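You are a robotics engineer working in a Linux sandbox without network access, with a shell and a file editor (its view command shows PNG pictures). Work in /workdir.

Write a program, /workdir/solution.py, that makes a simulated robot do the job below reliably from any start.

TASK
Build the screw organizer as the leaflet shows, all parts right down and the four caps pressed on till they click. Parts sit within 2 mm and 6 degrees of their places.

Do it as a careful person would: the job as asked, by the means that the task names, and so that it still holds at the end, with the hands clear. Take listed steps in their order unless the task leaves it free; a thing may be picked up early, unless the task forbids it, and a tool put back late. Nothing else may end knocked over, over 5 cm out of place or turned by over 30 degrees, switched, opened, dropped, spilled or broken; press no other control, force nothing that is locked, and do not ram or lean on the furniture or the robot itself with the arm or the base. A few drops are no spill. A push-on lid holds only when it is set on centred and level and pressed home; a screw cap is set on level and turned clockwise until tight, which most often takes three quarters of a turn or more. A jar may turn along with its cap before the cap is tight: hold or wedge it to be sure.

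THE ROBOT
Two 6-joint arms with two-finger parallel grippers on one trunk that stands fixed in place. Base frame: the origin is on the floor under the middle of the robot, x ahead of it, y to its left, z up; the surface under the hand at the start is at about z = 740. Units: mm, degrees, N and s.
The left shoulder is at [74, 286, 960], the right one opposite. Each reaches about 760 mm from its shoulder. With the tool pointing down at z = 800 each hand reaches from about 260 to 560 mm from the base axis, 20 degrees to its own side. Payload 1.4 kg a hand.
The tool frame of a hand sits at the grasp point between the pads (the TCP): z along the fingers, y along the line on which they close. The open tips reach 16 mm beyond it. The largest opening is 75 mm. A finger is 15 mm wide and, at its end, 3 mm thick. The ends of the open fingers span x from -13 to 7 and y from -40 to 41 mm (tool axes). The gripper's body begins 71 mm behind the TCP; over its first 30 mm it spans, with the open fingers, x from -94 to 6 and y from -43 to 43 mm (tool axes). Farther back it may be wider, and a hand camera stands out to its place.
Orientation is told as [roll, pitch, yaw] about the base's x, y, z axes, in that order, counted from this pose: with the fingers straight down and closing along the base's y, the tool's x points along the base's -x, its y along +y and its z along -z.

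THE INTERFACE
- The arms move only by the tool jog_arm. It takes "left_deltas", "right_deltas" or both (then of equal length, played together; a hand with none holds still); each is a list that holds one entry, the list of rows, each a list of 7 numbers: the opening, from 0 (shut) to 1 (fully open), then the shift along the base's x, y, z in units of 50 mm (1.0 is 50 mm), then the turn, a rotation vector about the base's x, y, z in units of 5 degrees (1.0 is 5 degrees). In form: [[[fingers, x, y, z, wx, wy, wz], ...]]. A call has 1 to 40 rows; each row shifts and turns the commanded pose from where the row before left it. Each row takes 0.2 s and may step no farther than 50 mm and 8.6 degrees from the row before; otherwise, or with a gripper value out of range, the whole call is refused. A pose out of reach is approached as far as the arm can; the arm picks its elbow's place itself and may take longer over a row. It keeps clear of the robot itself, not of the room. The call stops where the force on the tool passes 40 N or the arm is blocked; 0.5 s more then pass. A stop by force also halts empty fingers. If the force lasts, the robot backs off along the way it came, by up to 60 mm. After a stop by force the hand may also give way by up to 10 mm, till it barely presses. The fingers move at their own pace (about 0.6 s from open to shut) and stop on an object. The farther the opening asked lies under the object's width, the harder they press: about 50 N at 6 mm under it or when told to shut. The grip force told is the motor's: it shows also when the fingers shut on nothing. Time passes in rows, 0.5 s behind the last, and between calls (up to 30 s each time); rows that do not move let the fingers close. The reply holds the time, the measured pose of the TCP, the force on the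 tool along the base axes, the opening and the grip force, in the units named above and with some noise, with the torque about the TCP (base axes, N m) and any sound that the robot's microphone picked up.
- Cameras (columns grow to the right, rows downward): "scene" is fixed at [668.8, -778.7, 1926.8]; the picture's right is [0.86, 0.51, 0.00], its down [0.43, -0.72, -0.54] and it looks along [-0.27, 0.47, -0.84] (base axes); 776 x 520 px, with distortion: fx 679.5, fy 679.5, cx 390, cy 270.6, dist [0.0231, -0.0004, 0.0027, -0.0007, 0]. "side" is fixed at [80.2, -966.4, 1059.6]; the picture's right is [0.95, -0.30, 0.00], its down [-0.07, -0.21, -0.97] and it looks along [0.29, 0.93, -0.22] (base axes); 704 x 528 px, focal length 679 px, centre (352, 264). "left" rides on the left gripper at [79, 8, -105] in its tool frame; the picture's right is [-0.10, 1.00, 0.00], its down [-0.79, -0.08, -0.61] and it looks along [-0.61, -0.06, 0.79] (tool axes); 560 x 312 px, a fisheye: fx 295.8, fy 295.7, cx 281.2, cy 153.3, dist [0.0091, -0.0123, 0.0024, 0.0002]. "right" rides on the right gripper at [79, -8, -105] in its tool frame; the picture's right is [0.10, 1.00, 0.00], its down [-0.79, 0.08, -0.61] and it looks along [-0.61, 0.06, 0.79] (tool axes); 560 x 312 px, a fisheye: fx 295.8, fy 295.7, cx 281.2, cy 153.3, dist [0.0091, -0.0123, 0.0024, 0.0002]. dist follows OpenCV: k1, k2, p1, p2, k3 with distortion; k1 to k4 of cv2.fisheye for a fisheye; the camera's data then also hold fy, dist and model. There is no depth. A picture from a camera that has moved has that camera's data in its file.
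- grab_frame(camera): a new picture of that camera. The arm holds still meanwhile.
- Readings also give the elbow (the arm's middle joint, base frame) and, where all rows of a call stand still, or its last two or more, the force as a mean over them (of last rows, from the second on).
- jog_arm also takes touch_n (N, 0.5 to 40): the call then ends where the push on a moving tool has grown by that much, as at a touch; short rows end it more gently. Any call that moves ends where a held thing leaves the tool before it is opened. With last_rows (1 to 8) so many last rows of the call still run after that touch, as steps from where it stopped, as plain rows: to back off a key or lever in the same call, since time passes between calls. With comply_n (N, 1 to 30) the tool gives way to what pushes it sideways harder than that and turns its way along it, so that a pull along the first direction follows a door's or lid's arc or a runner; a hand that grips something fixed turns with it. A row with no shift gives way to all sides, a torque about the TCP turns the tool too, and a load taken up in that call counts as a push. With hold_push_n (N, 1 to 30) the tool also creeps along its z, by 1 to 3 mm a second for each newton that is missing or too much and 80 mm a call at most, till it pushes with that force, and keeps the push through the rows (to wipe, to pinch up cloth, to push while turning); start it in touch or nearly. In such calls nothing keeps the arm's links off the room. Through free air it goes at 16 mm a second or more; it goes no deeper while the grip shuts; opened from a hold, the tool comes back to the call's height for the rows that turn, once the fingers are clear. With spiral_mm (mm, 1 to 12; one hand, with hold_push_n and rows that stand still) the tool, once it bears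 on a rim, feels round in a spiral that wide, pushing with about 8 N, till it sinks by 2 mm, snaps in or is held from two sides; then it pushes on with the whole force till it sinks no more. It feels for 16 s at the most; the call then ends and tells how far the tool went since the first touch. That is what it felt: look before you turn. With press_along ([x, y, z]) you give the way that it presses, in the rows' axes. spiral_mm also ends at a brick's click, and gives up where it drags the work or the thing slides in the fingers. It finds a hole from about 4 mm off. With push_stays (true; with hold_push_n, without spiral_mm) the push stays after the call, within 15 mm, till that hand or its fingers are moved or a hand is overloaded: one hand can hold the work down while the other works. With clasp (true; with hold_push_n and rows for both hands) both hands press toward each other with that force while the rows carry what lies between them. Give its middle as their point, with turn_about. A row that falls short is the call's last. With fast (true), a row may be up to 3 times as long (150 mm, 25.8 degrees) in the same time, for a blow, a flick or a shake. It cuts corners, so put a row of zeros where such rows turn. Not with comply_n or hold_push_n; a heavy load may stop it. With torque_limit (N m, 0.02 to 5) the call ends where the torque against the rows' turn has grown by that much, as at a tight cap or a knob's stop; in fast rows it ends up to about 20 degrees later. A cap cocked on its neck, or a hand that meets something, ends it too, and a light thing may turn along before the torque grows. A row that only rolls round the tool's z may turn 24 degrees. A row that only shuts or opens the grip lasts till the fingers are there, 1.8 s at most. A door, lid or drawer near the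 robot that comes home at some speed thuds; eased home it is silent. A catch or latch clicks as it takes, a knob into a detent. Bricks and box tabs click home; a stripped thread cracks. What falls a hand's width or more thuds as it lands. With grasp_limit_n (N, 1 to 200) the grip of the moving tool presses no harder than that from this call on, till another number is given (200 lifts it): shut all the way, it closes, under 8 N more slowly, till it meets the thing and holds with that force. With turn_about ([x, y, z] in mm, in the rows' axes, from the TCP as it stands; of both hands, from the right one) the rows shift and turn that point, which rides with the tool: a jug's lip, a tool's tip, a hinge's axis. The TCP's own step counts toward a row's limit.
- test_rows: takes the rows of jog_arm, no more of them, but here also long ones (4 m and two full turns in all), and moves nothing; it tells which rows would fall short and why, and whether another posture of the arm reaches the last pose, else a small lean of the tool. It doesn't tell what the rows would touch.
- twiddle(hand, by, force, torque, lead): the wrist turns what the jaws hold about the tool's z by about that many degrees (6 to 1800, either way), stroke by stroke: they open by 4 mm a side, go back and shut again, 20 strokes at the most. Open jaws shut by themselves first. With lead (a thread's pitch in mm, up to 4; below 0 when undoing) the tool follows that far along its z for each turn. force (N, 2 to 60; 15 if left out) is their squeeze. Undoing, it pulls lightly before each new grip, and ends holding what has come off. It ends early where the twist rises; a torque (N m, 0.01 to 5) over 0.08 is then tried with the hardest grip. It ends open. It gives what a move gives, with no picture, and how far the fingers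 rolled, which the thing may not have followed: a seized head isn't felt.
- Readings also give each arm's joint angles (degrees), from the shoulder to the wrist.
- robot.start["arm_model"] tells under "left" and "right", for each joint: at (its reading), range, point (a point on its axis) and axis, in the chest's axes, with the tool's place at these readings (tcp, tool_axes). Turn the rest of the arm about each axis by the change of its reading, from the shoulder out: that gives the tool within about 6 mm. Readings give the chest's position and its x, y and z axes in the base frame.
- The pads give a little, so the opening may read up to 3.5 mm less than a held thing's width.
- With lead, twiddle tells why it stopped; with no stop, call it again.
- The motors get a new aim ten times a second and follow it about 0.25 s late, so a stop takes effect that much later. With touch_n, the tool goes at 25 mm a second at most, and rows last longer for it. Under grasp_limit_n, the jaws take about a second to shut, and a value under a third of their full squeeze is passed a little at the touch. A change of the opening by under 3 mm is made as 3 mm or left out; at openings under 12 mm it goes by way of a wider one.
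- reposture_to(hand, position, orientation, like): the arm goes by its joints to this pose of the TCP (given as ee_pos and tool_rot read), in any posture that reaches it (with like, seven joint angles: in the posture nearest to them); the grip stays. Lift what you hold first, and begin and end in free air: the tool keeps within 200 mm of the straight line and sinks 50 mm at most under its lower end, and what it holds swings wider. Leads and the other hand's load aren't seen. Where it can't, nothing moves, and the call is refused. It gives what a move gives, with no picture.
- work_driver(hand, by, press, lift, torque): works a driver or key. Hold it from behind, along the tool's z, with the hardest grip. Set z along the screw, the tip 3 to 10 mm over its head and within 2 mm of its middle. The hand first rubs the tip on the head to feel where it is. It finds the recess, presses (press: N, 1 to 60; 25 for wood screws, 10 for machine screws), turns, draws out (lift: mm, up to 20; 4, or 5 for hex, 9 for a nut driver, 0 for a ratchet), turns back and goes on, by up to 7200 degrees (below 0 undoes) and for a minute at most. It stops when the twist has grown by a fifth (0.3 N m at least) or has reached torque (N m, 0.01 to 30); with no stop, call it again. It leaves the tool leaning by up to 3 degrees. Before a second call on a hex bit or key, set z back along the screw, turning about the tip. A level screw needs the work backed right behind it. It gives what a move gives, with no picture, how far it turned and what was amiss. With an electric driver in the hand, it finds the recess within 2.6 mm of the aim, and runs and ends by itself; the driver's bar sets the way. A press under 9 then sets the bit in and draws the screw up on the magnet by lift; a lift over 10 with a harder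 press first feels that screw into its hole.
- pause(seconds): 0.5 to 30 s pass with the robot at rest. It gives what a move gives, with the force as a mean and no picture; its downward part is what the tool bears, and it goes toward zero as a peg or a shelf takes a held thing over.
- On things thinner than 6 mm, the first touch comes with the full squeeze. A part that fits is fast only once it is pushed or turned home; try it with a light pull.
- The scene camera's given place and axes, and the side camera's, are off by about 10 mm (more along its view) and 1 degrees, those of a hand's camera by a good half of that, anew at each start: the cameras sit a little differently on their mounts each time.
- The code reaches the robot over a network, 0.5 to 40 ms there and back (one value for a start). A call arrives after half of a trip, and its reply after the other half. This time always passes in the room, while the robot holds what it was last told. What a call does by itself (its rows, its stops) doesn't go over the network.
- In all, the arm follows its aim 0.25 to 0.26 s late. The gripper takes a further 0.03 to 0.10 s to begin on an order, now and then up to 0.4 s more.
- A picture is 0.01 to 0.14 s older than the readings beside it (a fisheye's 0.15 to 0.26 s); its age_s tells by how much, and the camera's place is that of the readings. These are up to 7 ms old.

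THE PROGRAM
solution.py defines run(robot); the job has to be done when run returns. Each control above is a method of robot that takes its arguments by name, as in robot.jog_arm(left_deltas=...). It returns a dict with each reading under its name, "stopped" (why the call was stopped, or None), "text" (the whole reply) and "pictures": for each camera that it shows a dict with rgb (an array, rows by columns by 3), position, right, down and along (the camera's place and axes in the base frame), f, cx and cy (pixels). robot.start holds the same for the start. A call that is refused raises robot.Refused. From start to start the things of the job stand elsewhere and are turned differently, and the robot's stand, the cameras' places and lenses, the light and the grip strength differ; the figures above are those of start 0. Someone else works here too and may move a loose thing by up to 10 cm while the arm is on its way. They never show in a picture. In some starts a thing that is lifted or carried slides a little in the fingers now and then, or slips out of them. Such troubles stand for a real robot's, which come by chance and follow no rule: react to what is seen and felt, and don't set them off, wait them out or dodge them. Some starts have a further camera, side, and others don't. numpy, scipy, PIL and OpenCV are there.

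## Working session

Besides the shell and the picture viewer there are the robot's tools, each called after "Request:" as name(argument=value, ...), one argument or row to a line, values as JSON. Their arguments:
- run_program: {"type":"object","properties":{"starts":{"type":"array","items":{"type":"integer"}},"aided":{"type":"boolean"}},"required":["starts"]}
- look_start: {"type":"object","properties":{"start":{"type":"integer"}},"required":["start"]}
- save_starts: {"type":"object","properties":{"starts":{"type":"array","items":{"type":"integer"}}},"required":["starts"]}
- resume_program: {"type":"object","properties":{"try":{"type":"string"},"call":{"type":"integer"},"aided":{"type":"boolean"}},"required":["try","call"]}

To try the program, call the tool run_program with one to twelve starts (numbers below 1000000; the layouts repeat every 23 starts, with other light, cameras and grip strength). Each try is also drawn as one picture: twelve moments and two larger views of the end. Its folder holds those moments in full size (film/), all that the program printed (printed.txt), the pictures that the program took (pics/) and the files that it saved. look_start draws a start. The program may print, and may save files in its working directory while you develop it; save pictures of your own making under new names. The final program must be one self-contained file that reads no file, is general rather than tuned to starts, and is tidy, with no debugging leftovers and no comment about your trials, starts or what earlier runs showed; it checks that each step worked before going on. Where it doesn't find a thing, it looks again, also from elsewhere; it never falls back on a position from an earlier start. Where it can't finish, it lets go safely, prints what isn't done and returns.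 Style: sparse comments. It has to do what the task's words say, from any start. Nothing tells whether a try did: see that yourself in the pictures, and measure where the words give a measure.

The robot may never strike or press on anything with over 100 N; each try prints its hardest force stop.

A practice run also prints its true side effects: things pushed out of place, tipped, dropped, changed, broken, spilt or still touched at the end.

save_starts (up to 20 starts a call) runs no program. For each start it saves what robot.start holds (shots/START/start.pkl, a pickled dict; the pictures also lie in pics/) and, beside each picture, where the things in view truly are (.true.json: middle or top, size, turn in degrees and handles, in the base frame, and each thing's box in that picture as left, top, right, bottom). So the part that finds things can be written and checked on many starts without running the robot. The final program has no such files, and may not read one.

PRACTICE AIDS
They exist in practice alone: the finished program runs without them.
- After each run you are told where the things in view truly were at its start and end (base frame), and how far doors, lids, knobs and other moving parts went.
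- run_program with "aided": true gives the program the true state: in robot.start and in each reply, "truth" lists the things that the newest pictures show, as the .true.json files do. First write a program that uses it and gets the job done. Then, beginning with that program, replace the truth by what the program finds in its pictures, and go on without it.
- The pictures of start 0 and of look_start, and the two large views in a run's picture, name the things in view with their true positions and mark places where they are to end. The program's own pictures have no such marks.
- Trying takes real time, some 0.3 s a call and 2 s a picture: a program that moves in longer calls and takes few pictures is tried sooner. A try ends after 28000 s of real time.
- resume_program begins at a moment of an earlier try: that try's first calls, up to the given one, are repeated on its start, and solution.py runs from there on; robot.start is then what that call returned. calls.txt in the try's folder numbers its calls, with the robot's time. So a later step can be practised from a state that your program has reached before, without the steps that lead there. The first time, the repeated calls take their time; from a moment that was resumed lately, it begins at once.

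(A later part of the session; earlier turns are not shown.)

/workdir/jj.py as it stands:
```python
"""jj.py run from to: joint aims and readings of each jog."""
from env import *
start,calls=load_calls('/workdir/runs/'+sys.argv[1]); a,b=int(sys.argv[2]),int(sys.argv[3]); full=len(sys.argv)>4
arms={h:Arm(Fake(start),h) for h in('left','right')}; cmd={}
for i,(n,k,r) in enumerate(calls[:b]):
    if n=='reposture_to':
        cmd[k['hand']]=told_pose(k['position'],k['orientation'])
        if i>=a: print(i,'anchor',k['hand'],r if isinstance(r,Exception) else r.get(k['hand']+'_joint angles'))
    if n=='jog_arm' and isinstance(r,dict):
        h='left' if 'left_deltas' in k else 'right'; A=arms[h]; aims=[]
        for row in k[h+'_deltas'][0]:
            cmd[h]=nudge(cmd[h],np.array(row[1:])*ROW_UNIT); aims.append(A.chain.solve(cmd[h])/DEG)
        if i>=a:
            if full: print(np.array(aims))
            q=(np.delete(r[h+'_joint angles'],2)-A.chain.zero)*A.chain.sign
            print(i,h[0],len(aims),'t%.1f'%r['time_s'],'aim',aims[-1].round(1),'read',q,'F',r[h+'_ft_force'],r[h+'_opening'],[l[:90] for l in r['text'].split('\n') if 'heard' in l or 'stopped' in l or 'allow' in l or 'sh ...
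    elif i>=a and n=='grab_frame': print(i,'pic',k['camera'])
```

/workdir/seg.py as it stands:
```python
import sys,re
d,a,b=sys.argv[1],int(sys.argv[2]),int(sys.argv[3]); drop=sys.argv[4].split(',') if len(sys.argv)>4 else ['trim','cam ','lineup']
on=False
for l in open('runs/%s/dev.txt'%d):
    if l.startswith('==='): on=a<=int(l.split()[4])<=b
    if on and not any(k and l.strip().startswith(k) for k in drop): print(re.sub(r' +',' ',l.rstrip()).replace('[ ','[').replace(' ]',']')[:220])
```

View /workdir/runs/027_start204/film.png

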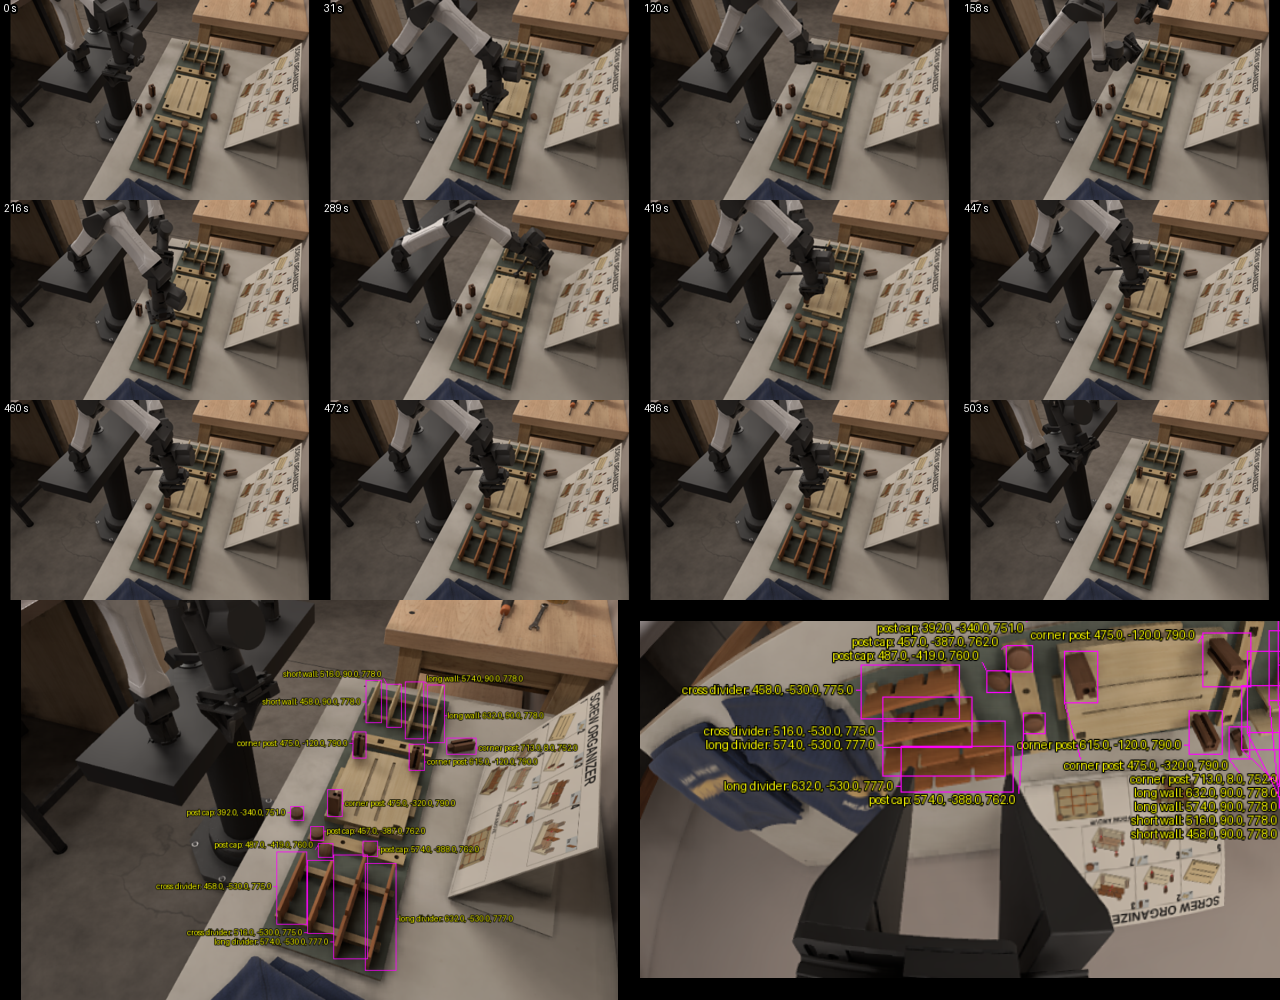

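```bash
cd /workdir; python seg.py 027_start204 137 137 cam | head -60; python jj.py 027_start204 137 152; cat src/k_handle.py
```

```text
=== step 1 call 137 t 273.1 real 1009 cpu 113
kit [0.08 -0.02 -0. -0. -0. -0.02] q 0.78 n 1124
costs corner post [[1.0, 17.3, 1.4], [0.9, 10.8, 1.3], [5.7, 6.4, 10.3]] [[2, 1], [0, 2], [1, 0]]
holds corner post 6.3 [('right', [0.0, 21.0, 35.0], [0.0, -0.85, -0.53])]
 travel left [0.03 -0.15 -0.19 0.07 0.4 0.14] [0.04 -0.06 0.02 -0.05 -0.05 -0.06] [0.11 -0.04 0.02 -0.06 0.15 -0.02]
 travel right [0.09 -0.3 0.39 -0.2 0.08 0.07] [-0.01 0.02 -0.06 0.04 -0.08 -0.07] [0.07 -0.02 0.07 -0.01 -0.02 -0.05]
 sight [-0.34 0.99 0.4 -0.02 -0.19 1.26] q 0.71 n 54
 line right [-1.12 0.57 -0.26]
 sight [-0.05 -0.42 0.32 0.18 0.09 -1.02] q 0.78 n 87
 line right [-0.2 -0.98 -1.33]
 trim [-0.2 -0.98 -1.33 -0.17 0.03 -0.04] [-0. -0. -0. -0.3 -0.24 0.12]
 closed 23.3 24.0 [-0.7 0. -0.42 0. 0.11 0.]
TEXT right ['stopped in row 7 (right hand): the held thing left the tool; the commanded pose is now the measured one']
TROUBLE the right arm was stopped: stopped in row 7 (right hand): the held thing left the tool; the commanded pose is now the measured one
 line right [0.82 1.18 2.69]
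kit [-0. -0.04 -0. 0. 0. -0.01] q 0.78 n 1202
 travel left [0.15 0.08 0.05 0.23 -0.02 -0.15] [0.03 -0.07 0.02 -0.07 -0.05 -0.05] [0.12 -0.05 0.03 -0.04 0.15 -0.03]
sweep left [-40.47 23.64 88.91 58.39 -5.47 -38.96] err [0.15 0.08 0.05 0.23 -0.02 -0.15] q 0.76 n 644 True
 travel left [-0.02 0.07 -0.13 0.21 -0.21 0.07] [0.03 -0.08 0.03 -0.07 -0.03 -0.06] [0.12 -0.06 0.02 -0.04 0.16 -0.02]
sweep left [-14.94 47.12 69.89 58.27 25.93 -87.7] err [-0.02 0.07 -0.13 0.21 -0.21 0.07] q 0.80 n 697 True
 travel left [0.12 -0.19 0.26 -0.19 -0.11 -0.17] [0.02 -0.06 0.01 -0.05 -0.01 -0.04] [0.13 -0.04 -0. -0.05 0.17 -0.04]
sweep left [-21.78 49.61 75.46 54.83 60.48 -97.76] err [0.12 -0.19 0.26 -0.19 -0.11 -0.17] q 0.75 n 620 True
 travel left [-0.01 -0.07 0.23 -0.31 0.11 -0.06] [0.02 -0.05 -0.02 -0.02 -0.03 -0.03] [0.13 -0.04 0.02 -0.08 0.18 -0.04]
sweep left [3.12 53.11 53.9 62.04 46.37 -108.08] err [-0.01 -0.07 0.23 -0.31 0.11 -0.06] q 0.78 n 637 True
 travel left [-0.02 0.12 -0.48 0.1 0.11 0.19] [0.02 -0.06 0.03 -0.03 -0.04 -0.05] [0.13 -0.03 0.05 -0.09 0.19 -0.06]
 travel right [0.04 0.17 -0.46 0.43 -0.15 -0.06] [-0.01 0.01 -0.01 -0.01 -0.06 -0.06] [0.07 -0.01 0.11 -0.04 -0.01 -0.05]
sweep right [-2.2 55.39 52.67 76.56 16.27 -58.35] err [0.04 0.17 -0.46 0.43 -0.15 -0.06] q 0.79 n 734 True
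 travel right [-0.07 -0.21 0.45 -0.2 0.07 -0.1] [-0.01 0.03 -0.06 0.01 -0.07 -0.05] [0.07 -0.03 0.07 -0.03 -0.01 -0.05]
sweep right [-17.73 54.78 53.02 79.36 18.64 -53.82] err [-0.07 -0.21 0.45 -0.2 0.07 -0.1] q 0.81 n 671 True
 travel right [0. -0.3 0.09 -0.47 -0.12 -0.01] [-0.01 0.06 -0.07 0.06 -0.06 -0.05] [0.07 -0. 0.08 -0.06 -0. -0.05]
sweep right [-4.45 61.64 38.65 59.62 26.23 -39.65] err [0. -0.3 0.09 -0.47 -0.12 -0.01] q 0.75 n 552 True
 travel right [-0.06 0.51 -0.67 0.36 -0.28 -0.29] [-0. 0.01 -0.01 0.02 -0.03 -0.02] [0.06 0.04 0.13 -0.09 -0.02 -0.02]
sweep right [-34.06 53.49 52.52 74.48 10.65 -26.71] err [-0.06 0.51 -0.67 0.36 -0.28 -0.29] q 0.78 n 536 True
 travel right [-0.06 0.16 -0.34 -0.44 0.01 -0.27] [0. -0.01 0.03 0.07 -0.03 0.01] [0.07 0.05 0.16 -0.13 -0.02 -0.]
corner post [158. 220. 5.] v 64 q 0.82 n 144 s 229 lead 20
 travel left [-0.23 0.26 0. -0.11 0.08 -0.21] [0.04 -0.09 0.03 -0.02 -0.04 -0.03] [0.11 -0.05 0.05 -0.1 0.19 -0.07]
inspect corner post [168.78 228.14 11.69] q 0.83 n 242 lead 92
137 pic scene
138 l 30 t281.7 aim [22.2 -0.3 91.8 72.  -0.1 -0.1] read [22.2 -0.2 91.9 72.1  0.3 -0. ] F [-0.1, -0.6, 0.1] 0.0 ["left joints allow a turn about the tool's z of: [120.0, -120.0]"]
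139 r 12 t284.6 aim [ 21.5  66.5  50.3   8.5 -12.4 -10.3] read [ 21.6  66.6  50.9   8.4 -12.2 -10.1] F [-0.4, -0.4, -0.6] 39.6 ["right joints allow a turn about the tool's z of: [130.0, -110.0]"]
140 pic right
141 r 7 t286.6 aim [ 21.5  69.6  48.7   7.  -13.4 -11. ] read [ 21.6  69.7  49.3   7.  -13.2 -11.1] F [2.9, 0.3, 0.6] 39.6 ["right joints allow a turn about the tool's z of: [130.0, -100.0]"]
142 pic right
143 r 7 t288.6 aim [ 21.6  70.3  49.7   5.2 -12.4 -10.1] read [ 21.7  70.6  50.2   5.1 -12.2 -10.1] F [-1.8, -1.7, -0.5] 39.6 ["right joints allow a turn about the tool's z of: [130.0, -110.0]"]
144 r 2 t289.6 aim [ 21.7  70.3  49.9   4.8 -12.8 -10. ] read [ 21.7  70.6  50.1   4.9 -12.8 -10. ] F [-4.4, -1.9, -0.4] 39.6 ["right joints allow a turn about the tool's z of: [130.0, -110.0]"]
145 r 2 t290.7 aim [ 21.7  70.3  49.9   4.8 -12.8 -10. ] read [ 21.7  70.6  50.2   4.9 -12.8 -10. ] F [-2.1, -1.3, -0.2] 23.3 ["right joints allow a turn about the tool's z of: [130.0, -110.0]"]
146 r 8 t292.8 aim [ 21.7  65.8  50.5   8.7 -12.9 -10.1] read [ 21.7  66.1  50.6   8.8 -12.8 -10. ] F [-0.8, -0.6, -0.7] 0.0 ["right joints allow a turn about the tool's z of: [130.0, -110.0]", 'stopped in row 7 (right hand): the held thing left the tool; the commanded pose is now the']
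147 anchor right [21.7, 66.0, 0.0, 50.7, 8.7, 77.2, -10.0]
148 r 1 t294.2 aim [ 21.7  65.8  50.3   8.8 -12.9 -10.1] read [ 21.7  66.1  50.5   8.8 -12.8 -10. ] F [-1.5, -1.1, -0.3] 0.0 ["right joints allow a turn about the tool's z of: [130.0, -110.0]"]
149 r 6 t295.9 aim [ 21.7  63.6  51.2  10.  -12.9 -10.1] read [ 21.8  64.   51.1  10.1 -12.8 -10.1] F [2.1, 2.1, -0.5] 0.0 ["right joints allow a turn about the tool's z of: [130.0, -110.0]"]
150 pic scene
151 anchor left [-22.1, -0.2, 0.0, 91.9, 72.1, 89.6, -0.1]


# ---------------------------------------------------------------- taking, passing and letting go

GIVE = 4


def upward(tool):
    """The most upward way in the plane of the pads."""
    return unit(Z - tool[:3, 1] * tool[2, 1])


def squared(grip, planned):
    """A part's pose in the tool frame as the pads allow it: slid and turned between them, but not leaning."""
    return nudge(np.eye(4), gap(grip @ inv(planned), np.eye(4)) * [1, 0, 1, 0, 1, 0]) @ planned


def refit(solid, T, pivot, cov, views, others, tries=1):
    """Fits a part whose doubt is told about a pivot pose, with a wider doubt if the first fit is poor."""
    local, best = inv(pivot) @ T, None
    near = min(norm(T[:3, 3] - view.eye) / view.f[0] for view in views)
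    for scale in 9 ** np.arange(tries):
        mm = np.sqrt(scale * (np.diag(cov)[:3].max() + np.diag(cov)[3:].max() * solid.radius ** 2))
        fit = fit_bodies(lambda U: [Body(solid, U @ local)], pivot, cov * scale, views, others, *stages_for(0.7 * mm / near))
        fit.T = fit.T @ local
        if best is None or fit.score > best.score + 0.05 * best.count:
            best = fit
        if best.quality > 0.6:
            break
    return best


class Handler:
    """Picks parts up, passes them from hand to hand and lets them go."""

    def __init__(self, scene, mover):
        self.scene, self.mover = scene, mover

    def sight(self, arm, part, mm, degrees):
        """Refines a resting part's pose by the hand's own camera."""
        views, lean = self.scene.shoot(arm), 0.6 if levelled(part.T, 5) is not None else degrees
        fit = refit(part.solid, part.T, part.T, spread((mm, mm, 0.5), (lean, lean, degrees)), views, self.scene.bodies(part), 2)
        note('  sight', gap(fit.T, part.T) / np.repeat([1, DEG], 3), 'q %.2f n %d' % (fit.quality, fit.count))
        if fit.quality > 0.45:
            part.T = fit.T
        elif fit.count > 20:
            part.certain = False
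            raise Trouble(f'the {part.kind.name} is not where it was')

    def regrip(self, arm, views, mm, degrees):
        """Refines how the part lies between the pads; it may also have swung round between them."""
        part, others = arm.part, self.scene.bodies(arm.part)
        T, cov = arm.tool @ squared(arm.grip, arm.planned), spread((mm, 0.4, mm), (0.5, degrees, 0.5), arm.tool)
        fit = refit(part.solid, T, arm.tool, cov, views, others, 3)
        for angle in (-15, 15, -30, 30) * bool(fit.quality < 0.55):
            swung = refit(part.solid, nudge(T, np.r_[0, 0, 0, arm.tool[:3, 1] * angle * DEG]), arm.tool, 4 * cov, views, others, 2)
            fit = swung if swung.score > fit.score + 10 + 0.1 * fit.count else fit
        note('  regrip', gap(inv(arm.tool) @ fit.T, arm.grip) / np.repeat([1, DEG], 3), 'q %.2f n %d' % (fit.quality, fit.count), 'grip', gap(inv(arm.tool) @ fit.T, arm.planned) / np.repeat([1, DEG], 3))
        if fit.quality > 0.4 and fit.count > 22:
            arm.grip, part.T = inv(arm.tool) @ fit.T, fit.T

    def close(self, hold, part, seen):
        """Shuts the fingers on a part seen at a pose; the pads square it up."""
        arm, planned = hold.arm, inv(hold.G)
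        grip = squared(inv(arm.tool) @ seen, planned)
        arm.set_fingers(0)
        note('  closed', arm.opening, hold.width, gap(grip, planned) / np.repeat([1, DEG], 3))
        if not hold.width - GIVE < arm.opening < hold.width + 2:
            arm.set_fingers(opened(hold.width))
            part.certain = False
            raise Trouble(f'the fingers did not close on the {part.kind.name}')
        arm.part, arm.grip, arm.width, arm.planned, arm.misses, part.held = part, grip, hold.width, planned, 0, True
        arm.take(arm.read)

    def pick(self, hold, part, T):
        """Takes a part by a grasp told for its pose T, which may be a twin of its own or lean a little."""
        arm, before = hold.arm, part.T
        local, up = inv(part.T) @ T, upward(T @ hold.G)
        arm.asked = opened(hold.width, apart(local, part.kind.twins)[1].min())
        above = inv(part.T) @ self.mover.come(arm, T @ hold.G, up, 30)
        self.sight(arm, part, 2, 3)
        if norm(move(part.T, part.solid.corners) - move(before, part.solid.corners)).max() > 9:
            raise Trouble(f'the {part.kind.name} has shifted')
        part.certain = False
        if apart(arm.tool, part.T @ above)[0] > 4:
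            arm.line(part.T @ above)
        arm.reach(shift(up, 10) @ part.T @ local @ hold.G, within=3)
        self.sight(arm, part, 0.7, 1.5)
        arm.reach(part.T @ local @ hold.G, 25)
        self.close(hold, part, part.T @ local)
        self.draw_out(arm, up)
        self.regrip(arm, self.scene.shoot(arm), 1, 2)

    def draw_out(self, arm, up):
        """Lifts a part off its place, with a light pull if it sticks."""
        start, goal = arm.tool, self.mover.clear(arm, arm.tool, up, 20)
        for pull in (5, 9, None):
            if arm.line(goal, 60) or gap(arm.tool, start)[:3] @ up > 16:
                return
            note('  STICKS', gap(arm.tool, start)[:3], arm.force)
            if pull:
                arm.press(pull * up, arm.tool[:3, 3])
        self.open(arm)
        raise Trouble('a part does not come off its place')

    def hand_over(self, giver, taker, meetings):
        a, b, part = giver.arm, taker.arm, giver.arm.part
        b.asked = opened(taker.width)
        self.mover.park(b)
        for T in meetings:
            if self.mover.try_go(a, a.model.solve(T @ giver.G)):
                self.mover.approach(b, part.T @ taker.G @ shift(Z, -BACK_OFF))
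                break
        else:
            raise Trouble('no way to a place where the hands can meet')
        fingers = gripper(inv(a.grip), a.opening, FINGER_SEEN)[:2]
        off = np.eye(4)
        for back, mm, degrees in ((18, 2.5, 1.5), (0, 0.8, 0.7)):
            view, = self.scene.shoot(b)
            view.blockers = b.bodies()
            seen = off @ part.T
            fit = refit(part.solid, seen, seen, spread(mm, degrees), [view], [Body(f.solid, seen @ f.T) for f in fingers], 2)
            note('  meet', gap(fit.T, seen) / np.repeat([1, DEG], 3), 'q %.2f n %d' % (fit.quality, fit.count))
            if fit.quality > 0.4:
                off = fit.T @ inv(part.T)
            b.reach(off @ part.T @ taker.G @ shift(Z, -back), 30)
        self.close(taker, part, off @ part.T)
        self.open(a)
        part.held = True
        a.line(a.tool @ shift(Z, -BACK_OFF))
        self.regrip(b, self.scene.shoot(b), 1, 2)

    def open(self, arm):
        arm.rest()
        arm.part.held, arm.part.certain, arm.part = False, False, None
        arm.set_fingers(opened(arm.width))

    def put_down(self, arm, tool):
        self.mover.come(arm, tool, Z)
        arm.line(tool, 25, False)
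        self.open(arm)
        self.mover.leave(arm, Z)

    def haul(self, arm, tool, step):
        """Pulls the mat a step by one of its holders."""
        arm.asked = HOLDER_OPENING
        self.mover.come(arm, tool, Z, 20)
        self.scene.shoot(arm)
        arm.reach(shift(Z, 14) @ tool, 30, 3)
        arm.reach(tool, 25, 1.5)
        try:
            arm.set_fingers(0)
            note('  haul', gap(arm.tool, tool) / np.repeat([1, DEG], 3), arm.opening)
            arm.drag(step)
        finally:
            arm.set_fingers(HOLDER_OPENING)
        self.mover.leave(arm, Z)

    def bear_down(self, arm, point, forces):
        """Presses harder step by step, until a part clicks or the hand begins to slide off."""
        start, clicks = move(inv(arm.tool), point), arm.clicks
        with contextlib.suppress(Stopped):
            for force in forces:
                arm.press(-force * Z, move(arm.tool, start))
                moved = move(arm.tool, start) - point
                note(' BEAR', force, moved, arm.force, arm.clicks > clicks)
                if arm.clicks > clicks or norm(moved[:2]) > 4 + abs(moved[2]) / 2:
                    break
        arm.rest(3)

    def push(self, arm, tool, depth, force):
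        """Pushes a part down with the shut fingertips. Gives a picture of it afterwards."""
        arm.asked = 0
        self.mover.come(arm, tool, Z, 20, depth + force)
        self.scene.shoot(arm)
        arm.reach(shift(Z, 5) @ tool, 30)
        arm.line(shift(Z, -depth - 1) @ tool, 25, False)
        self.bear_down(arm, move(arm.tool, TIP * Z), np.linspace(4, force, int(force / 6) + 1))
        self.mover.leave(arm, Z)
        return self.scene.shoot(arm)
```

```bash
cd /workdir; python seg.py 027_start191 575 575 "trim,cam ,lineup,travel,line " | cut -c1-200; echo; python seg.py 027_start194 587 604 "trim,cam ,lineup,travel" | cut -c1-200
```

```text
=== step 8 call 575 t 915.0 real 3203 cpu 279
kit [-0.02 -0.15 0. -0. -0. -0.03] q 0.83 n 472
costs long wall [[16.9], [26.4]] [[0, 0]]
holds long wall 19.9 [('right', [-36.0, 0.0, 20.0], [0.79, 0.0, -0.61]), ('left', [66.0, 0.0, 21.0], [-0.99, -0.0, -0.13])]
 sight [0.33 0.14 0. 0.07 0.12 -0.09] q 0.63 n 40
 sight [-0.05 -0.02 0.08 0.02 -0. 0.01] q 0.68 n 50
 closed 5.1 6.0 [-0.42 0. 0.6 0. 0.03 0.]
 regrip [0.56 0.12 0.11 0.09 -0.11 0.03] q 0.71 n 57 grip [0.13 0.12 0.71 0.09 -0.07 0.03]
holds long wall 17.1 [('right', [-36.0, -0.0, 21.0], [0.79, 0.0, -0.61]), ('left', [66.0, 0.0, 21.0], [-0.99, -0.0, -0.13])]
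 meet [-1.67 1.18 -1.51 0.96 -0.04 0.77] q 0.71 n 43
 meet [-0.33 -1.93 0.25 -0.39 0.08 -0.02] q 0.68 n 63
 closed 5.1 6.0 [-0.04 0. 0.25 -0. -0.25 -0.]
 regrip [-1.39 -0.22 -0.91 -0.11 -0.39 -0.25] q 0.71 n 39 grip [-1.44 -0.22 -0.66 -0.11 -0.64 -0.25]
holds long wall 3.7 [('left', [65.0, 0.0, 21.0], [-0.99, -0.0, -0.14])]
 STANCE long wall [42. -3.5] 8.7 bend 30.0
 watcher [0.71 0.82 0.99 1.06] 40 own 1.44
 regrip [0.26 0.26 -2.18 -0.2 -0.13 0.49] q 0.73 n 182 grip [-1.18 0.05 -2.84 -0.31 -0.77 0.25]
 bundle [0.76 0.8 0.77] [-0.37 -0.18 -3.11 -0.28 -0.75 0.38] [0.06 -0.01 -0.01 0.05 -0.06 -0.54] [-0.04 -0.04 0. 0.03 -0.17 0.66]
 bundle [0.75 0.78 0.76] [1.2 -0.29 -2.49 -0.31 -1.21 0.05] [-0.06 -0.16 -0.03 0.14 -0.02 -0.39] [0.07 -0.26 -0.43 0.04 -0.06 1.33]
 bundle [0.64 0.79 0.78] [1.21 -0.33 -1.97 -0.18 -1.03 0.01] [-0.05 -0.21 -0. 0.08 -0.05 -0.5] [0.09 -0.29 -0.37 -0.02 -0.06 1.42]
 DIP long wall 0 0 felt 5.7 seen 5.5 [1.49 0.76 -5.51] [0. 0.]
 watcher [0.83 1.07 1.22 1.38] 40 own 3.34
 regrip [1.78 0.43 -0.67 -0.12 0.72 0.23] q 0.76 n 40 grip [1.77 0.31 -2.42 -0.3 -0.31 0.24]
 bundle [0.76 0.76 0.7] [2.17 -0.1 -2.52 -0.31 -0.33 0.29] [0.19 0.06 -0.08 -0.07 0.01 0.33] [-0.01 -0.31 -0.32 0.24 -0.29 0.45]
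 bundle [0.76 0.73 0.7] [2.53 -0.42 -3.03 -0.54 -0.42 0.33] [0.29 0.04 -0.08 -0.14 0.07 0.1] [-0.19 -0.54 -0.34 0.54 -0.1 -0.06]
 bundle [0.76 0.77 0.7] [2.74 -0.26 -3.33 -0.88 -0.51 0.18] [0.28 -0.01 -0.05 -0.13 0.03 -0.01] [-0.25 -0.78 -0.26 0.88 0.13 0.08]
 bundle [0.75 0.76 0.3] [2.83 -0.17 -3.26 -0.71 -0.48 0.23] [0.27 0.02 -0.05 -0.03 0.1 -0.07] [0.18 -0.04 -0.26 -0.06 0.36 -1.15]
 bundle [0.74 0.75 0.68] [2.89 -0.21 -3.54 -0.84 -0.57 0.27] [0.3 -0.04 -0.05 -0.19 0.11 -0.11] [0.29 -1.02 -0.06 1.16 0.78 -0.19]
 DIP long wall 1 0 felt -0.7 seen -1.6 [-0.65 -0.13 1.64] [0. 0.]
 bundle [0.76 0.76 0.71] [2.9 -0.22 -3.47 -0.77 -0.46 0.12] [0.3 -0.05 -0.04 -0.14 0.18 -0.38] [0.3 -0.97 -0.01 1.24 1.04 0.3]
 DIP long wall 1 0 felt -1.8 seen -1.8 [-1.17 0.64 1.81] [0. 0.]
 bundle [0.74 0.77 0.6] [4.06 0.18 -4.76 -1.37 -0.72 0.1] [0.3 -0.06 -0.02 -0.22 0.11 -0.03] [1.33 -0.62 -0.03 0.78 1.91 -0.5]
 bundle [0.75 0.78 0.6] [3.7 0.09 -4.55 -1.4 -0.49 0.08] [0.3 -0.02 -0.04 -0.15 0.14 -0.13] [1.46 -0.97 -0.02 1.14 1.93 -0.04]
 DIP long wall 1 1 felt -1.1 seen -2.2 [-0.95 -0.01 2.21] [0.03 -0.12]
 bundle [0.75 0.79 0.62] [3.8 0.07 -4.27 -1.31 -0.49 0.08] [0.28 -0.05 -0.04 -0.23 0.16 -0.22] [1.46 -1. 0.03 1.27 2.01 0.44]
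 DIP long wall 1 1 felt -2.3 seen -2.1 [-1.15 0.61 2.13] [0.03 -0.12]
 bundle [0.76 0.8 0.61] [3.79 -0.06 -4.14 -1.22 -0.36 0.01] [0.33 -0.01 -0.03 -0.2 0.06 0.2] [1.45 -0.88 0.03 1.13 2.03 -0.27]
 bundle [0.76 0.77 0.6] [3.44 -0.12 -3.92 -1.12 -0.44 0.] [0.32 0.03 -0.03 -0.1 0.06 0.07] [1.53 -1. 0.05 1.29 2.09 0.3]
 bundle [0.76 0.78 0.62] [3.23 -0.14 -3.71 -1.01 -0.46 0.03] [0.3 0. -0.04 -0.08 0.08 -0.01] [1.57 -0.98 0.06 1.27 2.12 0.55]
 bundle [0.74 0.77 0.59] [3.36 -0.16 -3.8 -1.1 -0.41 0.09] [0.32 0.01 -0.03 -0.08 0.08 -0.06] [1.58 -1.07 0.08 1.39 2.15 0.67]
 bundle [0.75 0.78 0.58] [3.38 -0.17 -3.81 -1.13 -0.4 0.] [0.34 0. -0.04 -0.09 0.09 -0.44] [1.6 -1.11 0.09 1.44 2.11 0.54]
 bundle [0.74 0.78 0.59] [3.27 -0.13 -3.61 -1.03 -0.44 -0.02] [0.33 -0.03 -0.05 -0.14 0.09 -0.19] [1.64 -1.04 0.08 1.36 2.14 0.72]
 bundle [0.75 0.76 0.58] [3.16 -0.31 -3.72 -0.95 -0.3 0.09] [0.29 -0.04 -0.05 -0.17 0.12 -0.35] [1.59 -1.06 0.08 1.38 2.19 0.1]
 DIP long wall 1 2 felt -2.1 seen -2.1 [-2.25 0.64 2.12] [0.03 -0.12]
 bundle [0.76 0.77 0.59] [3.06 -0.26 -3.5 -0.88 -0.26 0.02] [0.29 -0.01 -0.05 -0.11 0.11 -0.1] [1.65 -1.03 0.1 1.36 2.21 0.47]
 DIP long wall 1 2 felt -1.8 seen -1.9 [-2.4 0.87 1.95] [0.03 -0.12]
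 watcher [0.88 1.04 1.21 1.39] 40 own 3.29
 regrip [-0.55 0.19 0.6 -0.08 -0. 0.22] q 0.75 n 85 grip [2.2 0.98 -2.85 -0.95 -0.27 0.24]
 bundle [0.76 0.8 0.64] [2.5 -0.21 -2.89 -0.95 -0.25 0.27] [0.28 -0.07 0.04 -0.01 -0.1 0.17] [1.55 -0.86 0.13 1.21 2.27 0.03]
 bundle [0.78 0.81 0.69] [2.42 -0.15 -2.64 -0.88 -0.2 0.21] [0.25 -0.1 0.01 -0.01 -0.1 0.2] [1.36 -0.65 0.12 0.91 2.2 -1.33]
 bundle [0.78 0.8 0.66] [2.36 -0.22 -3. -1.03 -0.21 0.39] [0.28 -0.11 0.01 -0.02 -0.07 0.14] [1.41 -0.7 0.13 0.9 2.18 -1.14]
 bundle [0.77 0.81 0.68] [2.12 -0.15 -2.46 -0.7 -0.02 0.26] [0.27 -0.07 -0. 0.04 -0.1 0.36] [1.43 -0.34 0.08 0.48 2.06 -1.28]
 bundle [0.76 0.8 0.71] [1.68 -0.31 -2.05 -0.44 0.02 0.31] [0.28 -0.07 0.01 -0.05 -0.1 0.41] [1.48 -0.22 0.07 0.31 1.92 -1.32]
 bundle [0.76 0.82 0.71] [1.75 -0.17 -1.98 -0.38 0.06 0.36] [0.28 -0.08 0.01 -0.1 -0.03 0.29] [1.5 -0.08 0.01 0.12 1.83 -1.14]
 DIP long wall 1 3 felt 0.4 seen 0.8 [-1.94 0.2 -0.8] [0.03 -0.12]
 bundle [0.75 0.81 0.72] [1.45 -0.36 -1.96 -0.45 0.04 0.38] [0.26 -0.05 0.04 -0.1 -0.09 0.56] [1.48 -0.19 0.04 0.29 1.92 -0.87]
 DIP long wall 1 3 felt 2.3 seen 1.7 [-2.06 -0.1 -1.66] [0.03 -0.12]
 bundle [0.77 0.8 0.66] [2.26 -0.22 -3.2 -0.93 -0.49 0.6] [0.37 -0.87 0.07 1.42 0.13 -0.25] [1.38 -0.9 0.19 1.16 2.14 -1.29]
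 LOWER seen 53.7
 bundle [0.77 0.8 0.66] [2.93 -0.04 -3.41 -1.27 -0.11 0.14] [0.35 -0.83 0.08 1.65 0.06 -0.25] [1.46 -0.86 0.02 1.03 2.03 -1.2]
 LOWER seen 54.3
 bundle [0.75 0.79 0.59] [2.32 -0.18 -2.92 -0.65 -0.55 -0.04] [-1.38 0.02 -0.04 -0.14 -2.28 0.6] [-0.39 -0.34 -0.3 0.31 -0.4 0.13]
 LOWER seen 40.9
 LOCATE home [-0.27 1.29 -0.02 -0.01 -0.34 -0.05] q 0.62 n 24 s 19 free [-3.26 1.09 6.93 0.7 -0.62 -0.12] q 0.67 n 32 s 21
 LOCATE home [-0.31 1.04 0.08 -0.1 -0.44 -0.06] q 0.81 n 98 s 102 free [-2.3 1.42 1.88 0.78 -0.49 1.18] q 0.77 n 83 s 104
 FINAL [-0.31 1.04 0.08 -0.1 -0.44 -0.06]

=== step 8 call 587 t 877.9 real 3024 cpu 152
kit [-0.06 0.48 -0. -0. 0. -0.02] q 0.80 n 637
costs long wall [[16.6], [25.0]] [[0, 0]]
holds long wall 18.6 [('right', [48.0, 0.0, -20.0], [-0.79, 0.0, 0.61]), ('left', [-60.0, -0.0, -20.0], [0.99, 0.0, 0.13])]
 sight [0.24 1.27 0.37 -0.1 0.25 -0.31] q 0.69 n 47
 line right [-1.23 -1.69 -3.22]
 sight [-0.01 0.12 -0.51 -0.24 -0.38 -0.03] q 0.71 n 63
 line right [0.25 -0.58 -0.56]
 closed 5.0 6.0 [-0.67 0. 0.14 0. 0.15 0.]
 line right [1.57 -0.48 3.24]
 regrip [-0.54 0.12 -0.44 -0.08 0.54 0.07] q 0.64 n 65 grip [-1.21 0.12 -0.29 -0.08 0.69 0.07]
holds long wall 16.0 [('right', [48.0, -0.0, -19.0], [-0.8, 0.0, 0.6]), ('left', [-60.0, 0.0, 20.0], [0.99, -0.0, -0.13])]
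TROUBLE the left arm was held up
kit [0. 0.52 -0. -0. -0. -0.07] q 0.80 n 592
=== step 8 call 604 t 927.1 real 3156 cpu 172
kit [0.01 0.47 -0. -0. -0. -0.07] q 0.80 n 592
holds long wall 16.0 [('right', [48.0, -0.0, -19.0], [-0.8, 0.0, 0.6]), ('left', [-60.0, 0.0, 20.0], [0.99, -0.0, -0.13])]
 line left [0.63 0.26 -0.06]
 meet [-3.75 -2.65 -0.89 -0.09 0.25 -0.37] q 0.66 n 96
 line left [-0.8 0.52 0.68]
 meet [1.09 0.97 -0.19 0.59 -0.34 0.61] q 0.75 n 133
 line left [-1.02 0.62 0.51]
 closed 5.0 6.0 [-0.81 0. 0.41 0. -0.14 0.]
 line right [-0.12 0.49 0.69]
 regrip [-0.81 -0.09 -0.08 -0.04 -0.07 0.35] q 0.61 n 108 grip [-1.62 -0.09 0.34 -0.04 -0.21 0.35]
holds long wall 2.4 [('left', [-60.0, 0.0, 19.0], [0.99, -0.0, -0.13])]
 STANCE long wall [42. 0.] 7.4 bend -0.0
 watcher [0.78 0.91 0.99 1.12] 40 own 1.69
 regrip [1.4 0.26 -3.69 -0.02 0.02 0.46] q 0.73 n 120 grip [-0.21 0.18 -3.36 -0.06 -0.2 0.81]
 bundle [0.74 0. 0.79] [0.06 -0.18 -3.43 -0.07 -0.22 0.85] [0. 0. 0. -0. -0. 0.] [-0.03 0.24 0.03 0. -0.27 -0.75]
 line left [-0.83 0.45 -2.48]
 bundle [0.71 0. 0.74] [-0.35 -0.07 -3.47 -0.1 0.05 0.87] [0. 0. 0. -0. 0. 0.] [-0.03 0.12 -0.38 -0.07 -0.13 -0.49]
 bundle [0.67 0. 0.79] [1.92 0.48 -3.03 -0.13 -1.23 0.42] [0. 0. 0. 0. 0. -0.] [-0.29 -0.02 -0.17 0.13 -0.78 -0.73]
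 DIP long wall 0 0 felt 8.6 seen 11.3 [0.66 0.6 -11.26] [0. 0.]
 watcher [0.78 1.18 1.46 1.65] 40 own 3.47
 regrip [1.53 0.57 -0. -0.45 1.04 0.18] q 0.79 n 77 grip [2.12 1.28 -2.78 -0.57 -0.19 0.6]
 bundle [0.79 0.82 0.72] [2.33 0.54 -2.81 -0.57 -0.18 0.64] [0.16 -0.1 0.02 -0.03 -0.07 -0.27] [-0.21 -0.2 -0.01 0.27 -0.72 -0.]
 line left [0.63 -1.1 3.93]
 bundle [0.43 0.83 0.65] [3.31 0.48 -4.32 -0.11 -1.44 0.39] [0.22 -0.11 -0.02 0.02 -0.13 -0.3] [0.5 -0.17 0.12 0.17 1. 0.67]
 regrip [1.8 1.54 -2.1 -0.89 -0.43 0.08] q 0.74 n 82 grip [3.93 2.85 -4.88 -1.47 -0.61 0.72]
 bundle [0.74 0.83 0.65] [4.63 1.27 -5.01 -1.47 -0.52 0.72] [0.2 -0.12 -0.03 0.01 -0.14 -0.29] [0.57 -0.1 0.1 0.09 1.11 0.64]
 bundle [0.74 0.82 0.7] [4.17 0.73 -4.45 -1.35 -0.48 0.58] [0.19 -0.16 -0.02 -0.03 -0.12 -0.28] [0.62 -0.24 0.1 0.25 1.1 0.85]
 bundle [0.75 0.82 0.58] [4.58 0.79 -4.86 -1.66 -0.52 0.76] [0.16 -0.12 0.01 0.04 -0.08 -0.15] [0.53 -0.2 0.08 0.22 0.92 -0.63]
 bundle [0.75 0.82 0.6] [4.53 0.87 -4.8 -1.61 -0.53 0.67] [0.15 -0.12 0.01 0.03 -0.12 -0.16] [0.52 -0.28 0.12 0.31 0.97 -0.73]
 bundle [0.78 0.79 0.44] [4.11 1.34 -4.83 -1.67 -0.82 0.43] [0.14 -0.12 0.01 0.02 -0.09 -0.08] [0.24 -0.1 -0.04 0.25 0.76 1.67]
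 DIP long wall 1 0 felt 4.5 seen 3.3 [1.31 -0.19 -3.25] [0. 0.]
 bundle [0.79 0.81 0.75] [3.12 0.18 -3.82 -0.74 -0.85 0.33] [-1.32 -0.7 0.06 1.18 -2.1 0.03] [0.35 -1.06 -0.18 1.08 0.15 0.48]
 LOWER seen 43.5
 line left [0.74 -0.02 6.61]
 LOCATE home [-0.25 1.67 -0.02 -0.03 -0.38 -0.04] q 0.67 n 31 s 24 free [-0.24 -2.09 0.44 0.31 -0.79 0.08] q 0.70 n 27 s 24
 LOCATE home [-0.21 1.7 -0. 0.01 -0.31 -0.08] q 0.67 n 31 s 26 free [-0.19 -2.26 -0.32 -0.82 1.21 -0.97] q 0.72 n 30 s 24
 LOCATE home [-0.14 -0.04 -0.01 0.03 -0.23 -0.02] q 0.71 n 49 s 84 free [-0.03 -1.12 -0.33 -0.14 0.17 -0.41] q 0.73 n 51 s 85
 LOCATE home [-0.06 -0.02 -0.01 0.03 -0.14 -0.03] q 0.80 n 119 s 148 free [-0.37 -0.59 0.35 0.13 -0.41 -0.03] q 0.80 n 123 s 149
 FINAL [-0.06 -0.02 -0.01 0.03 -0.14 -0.03]
```

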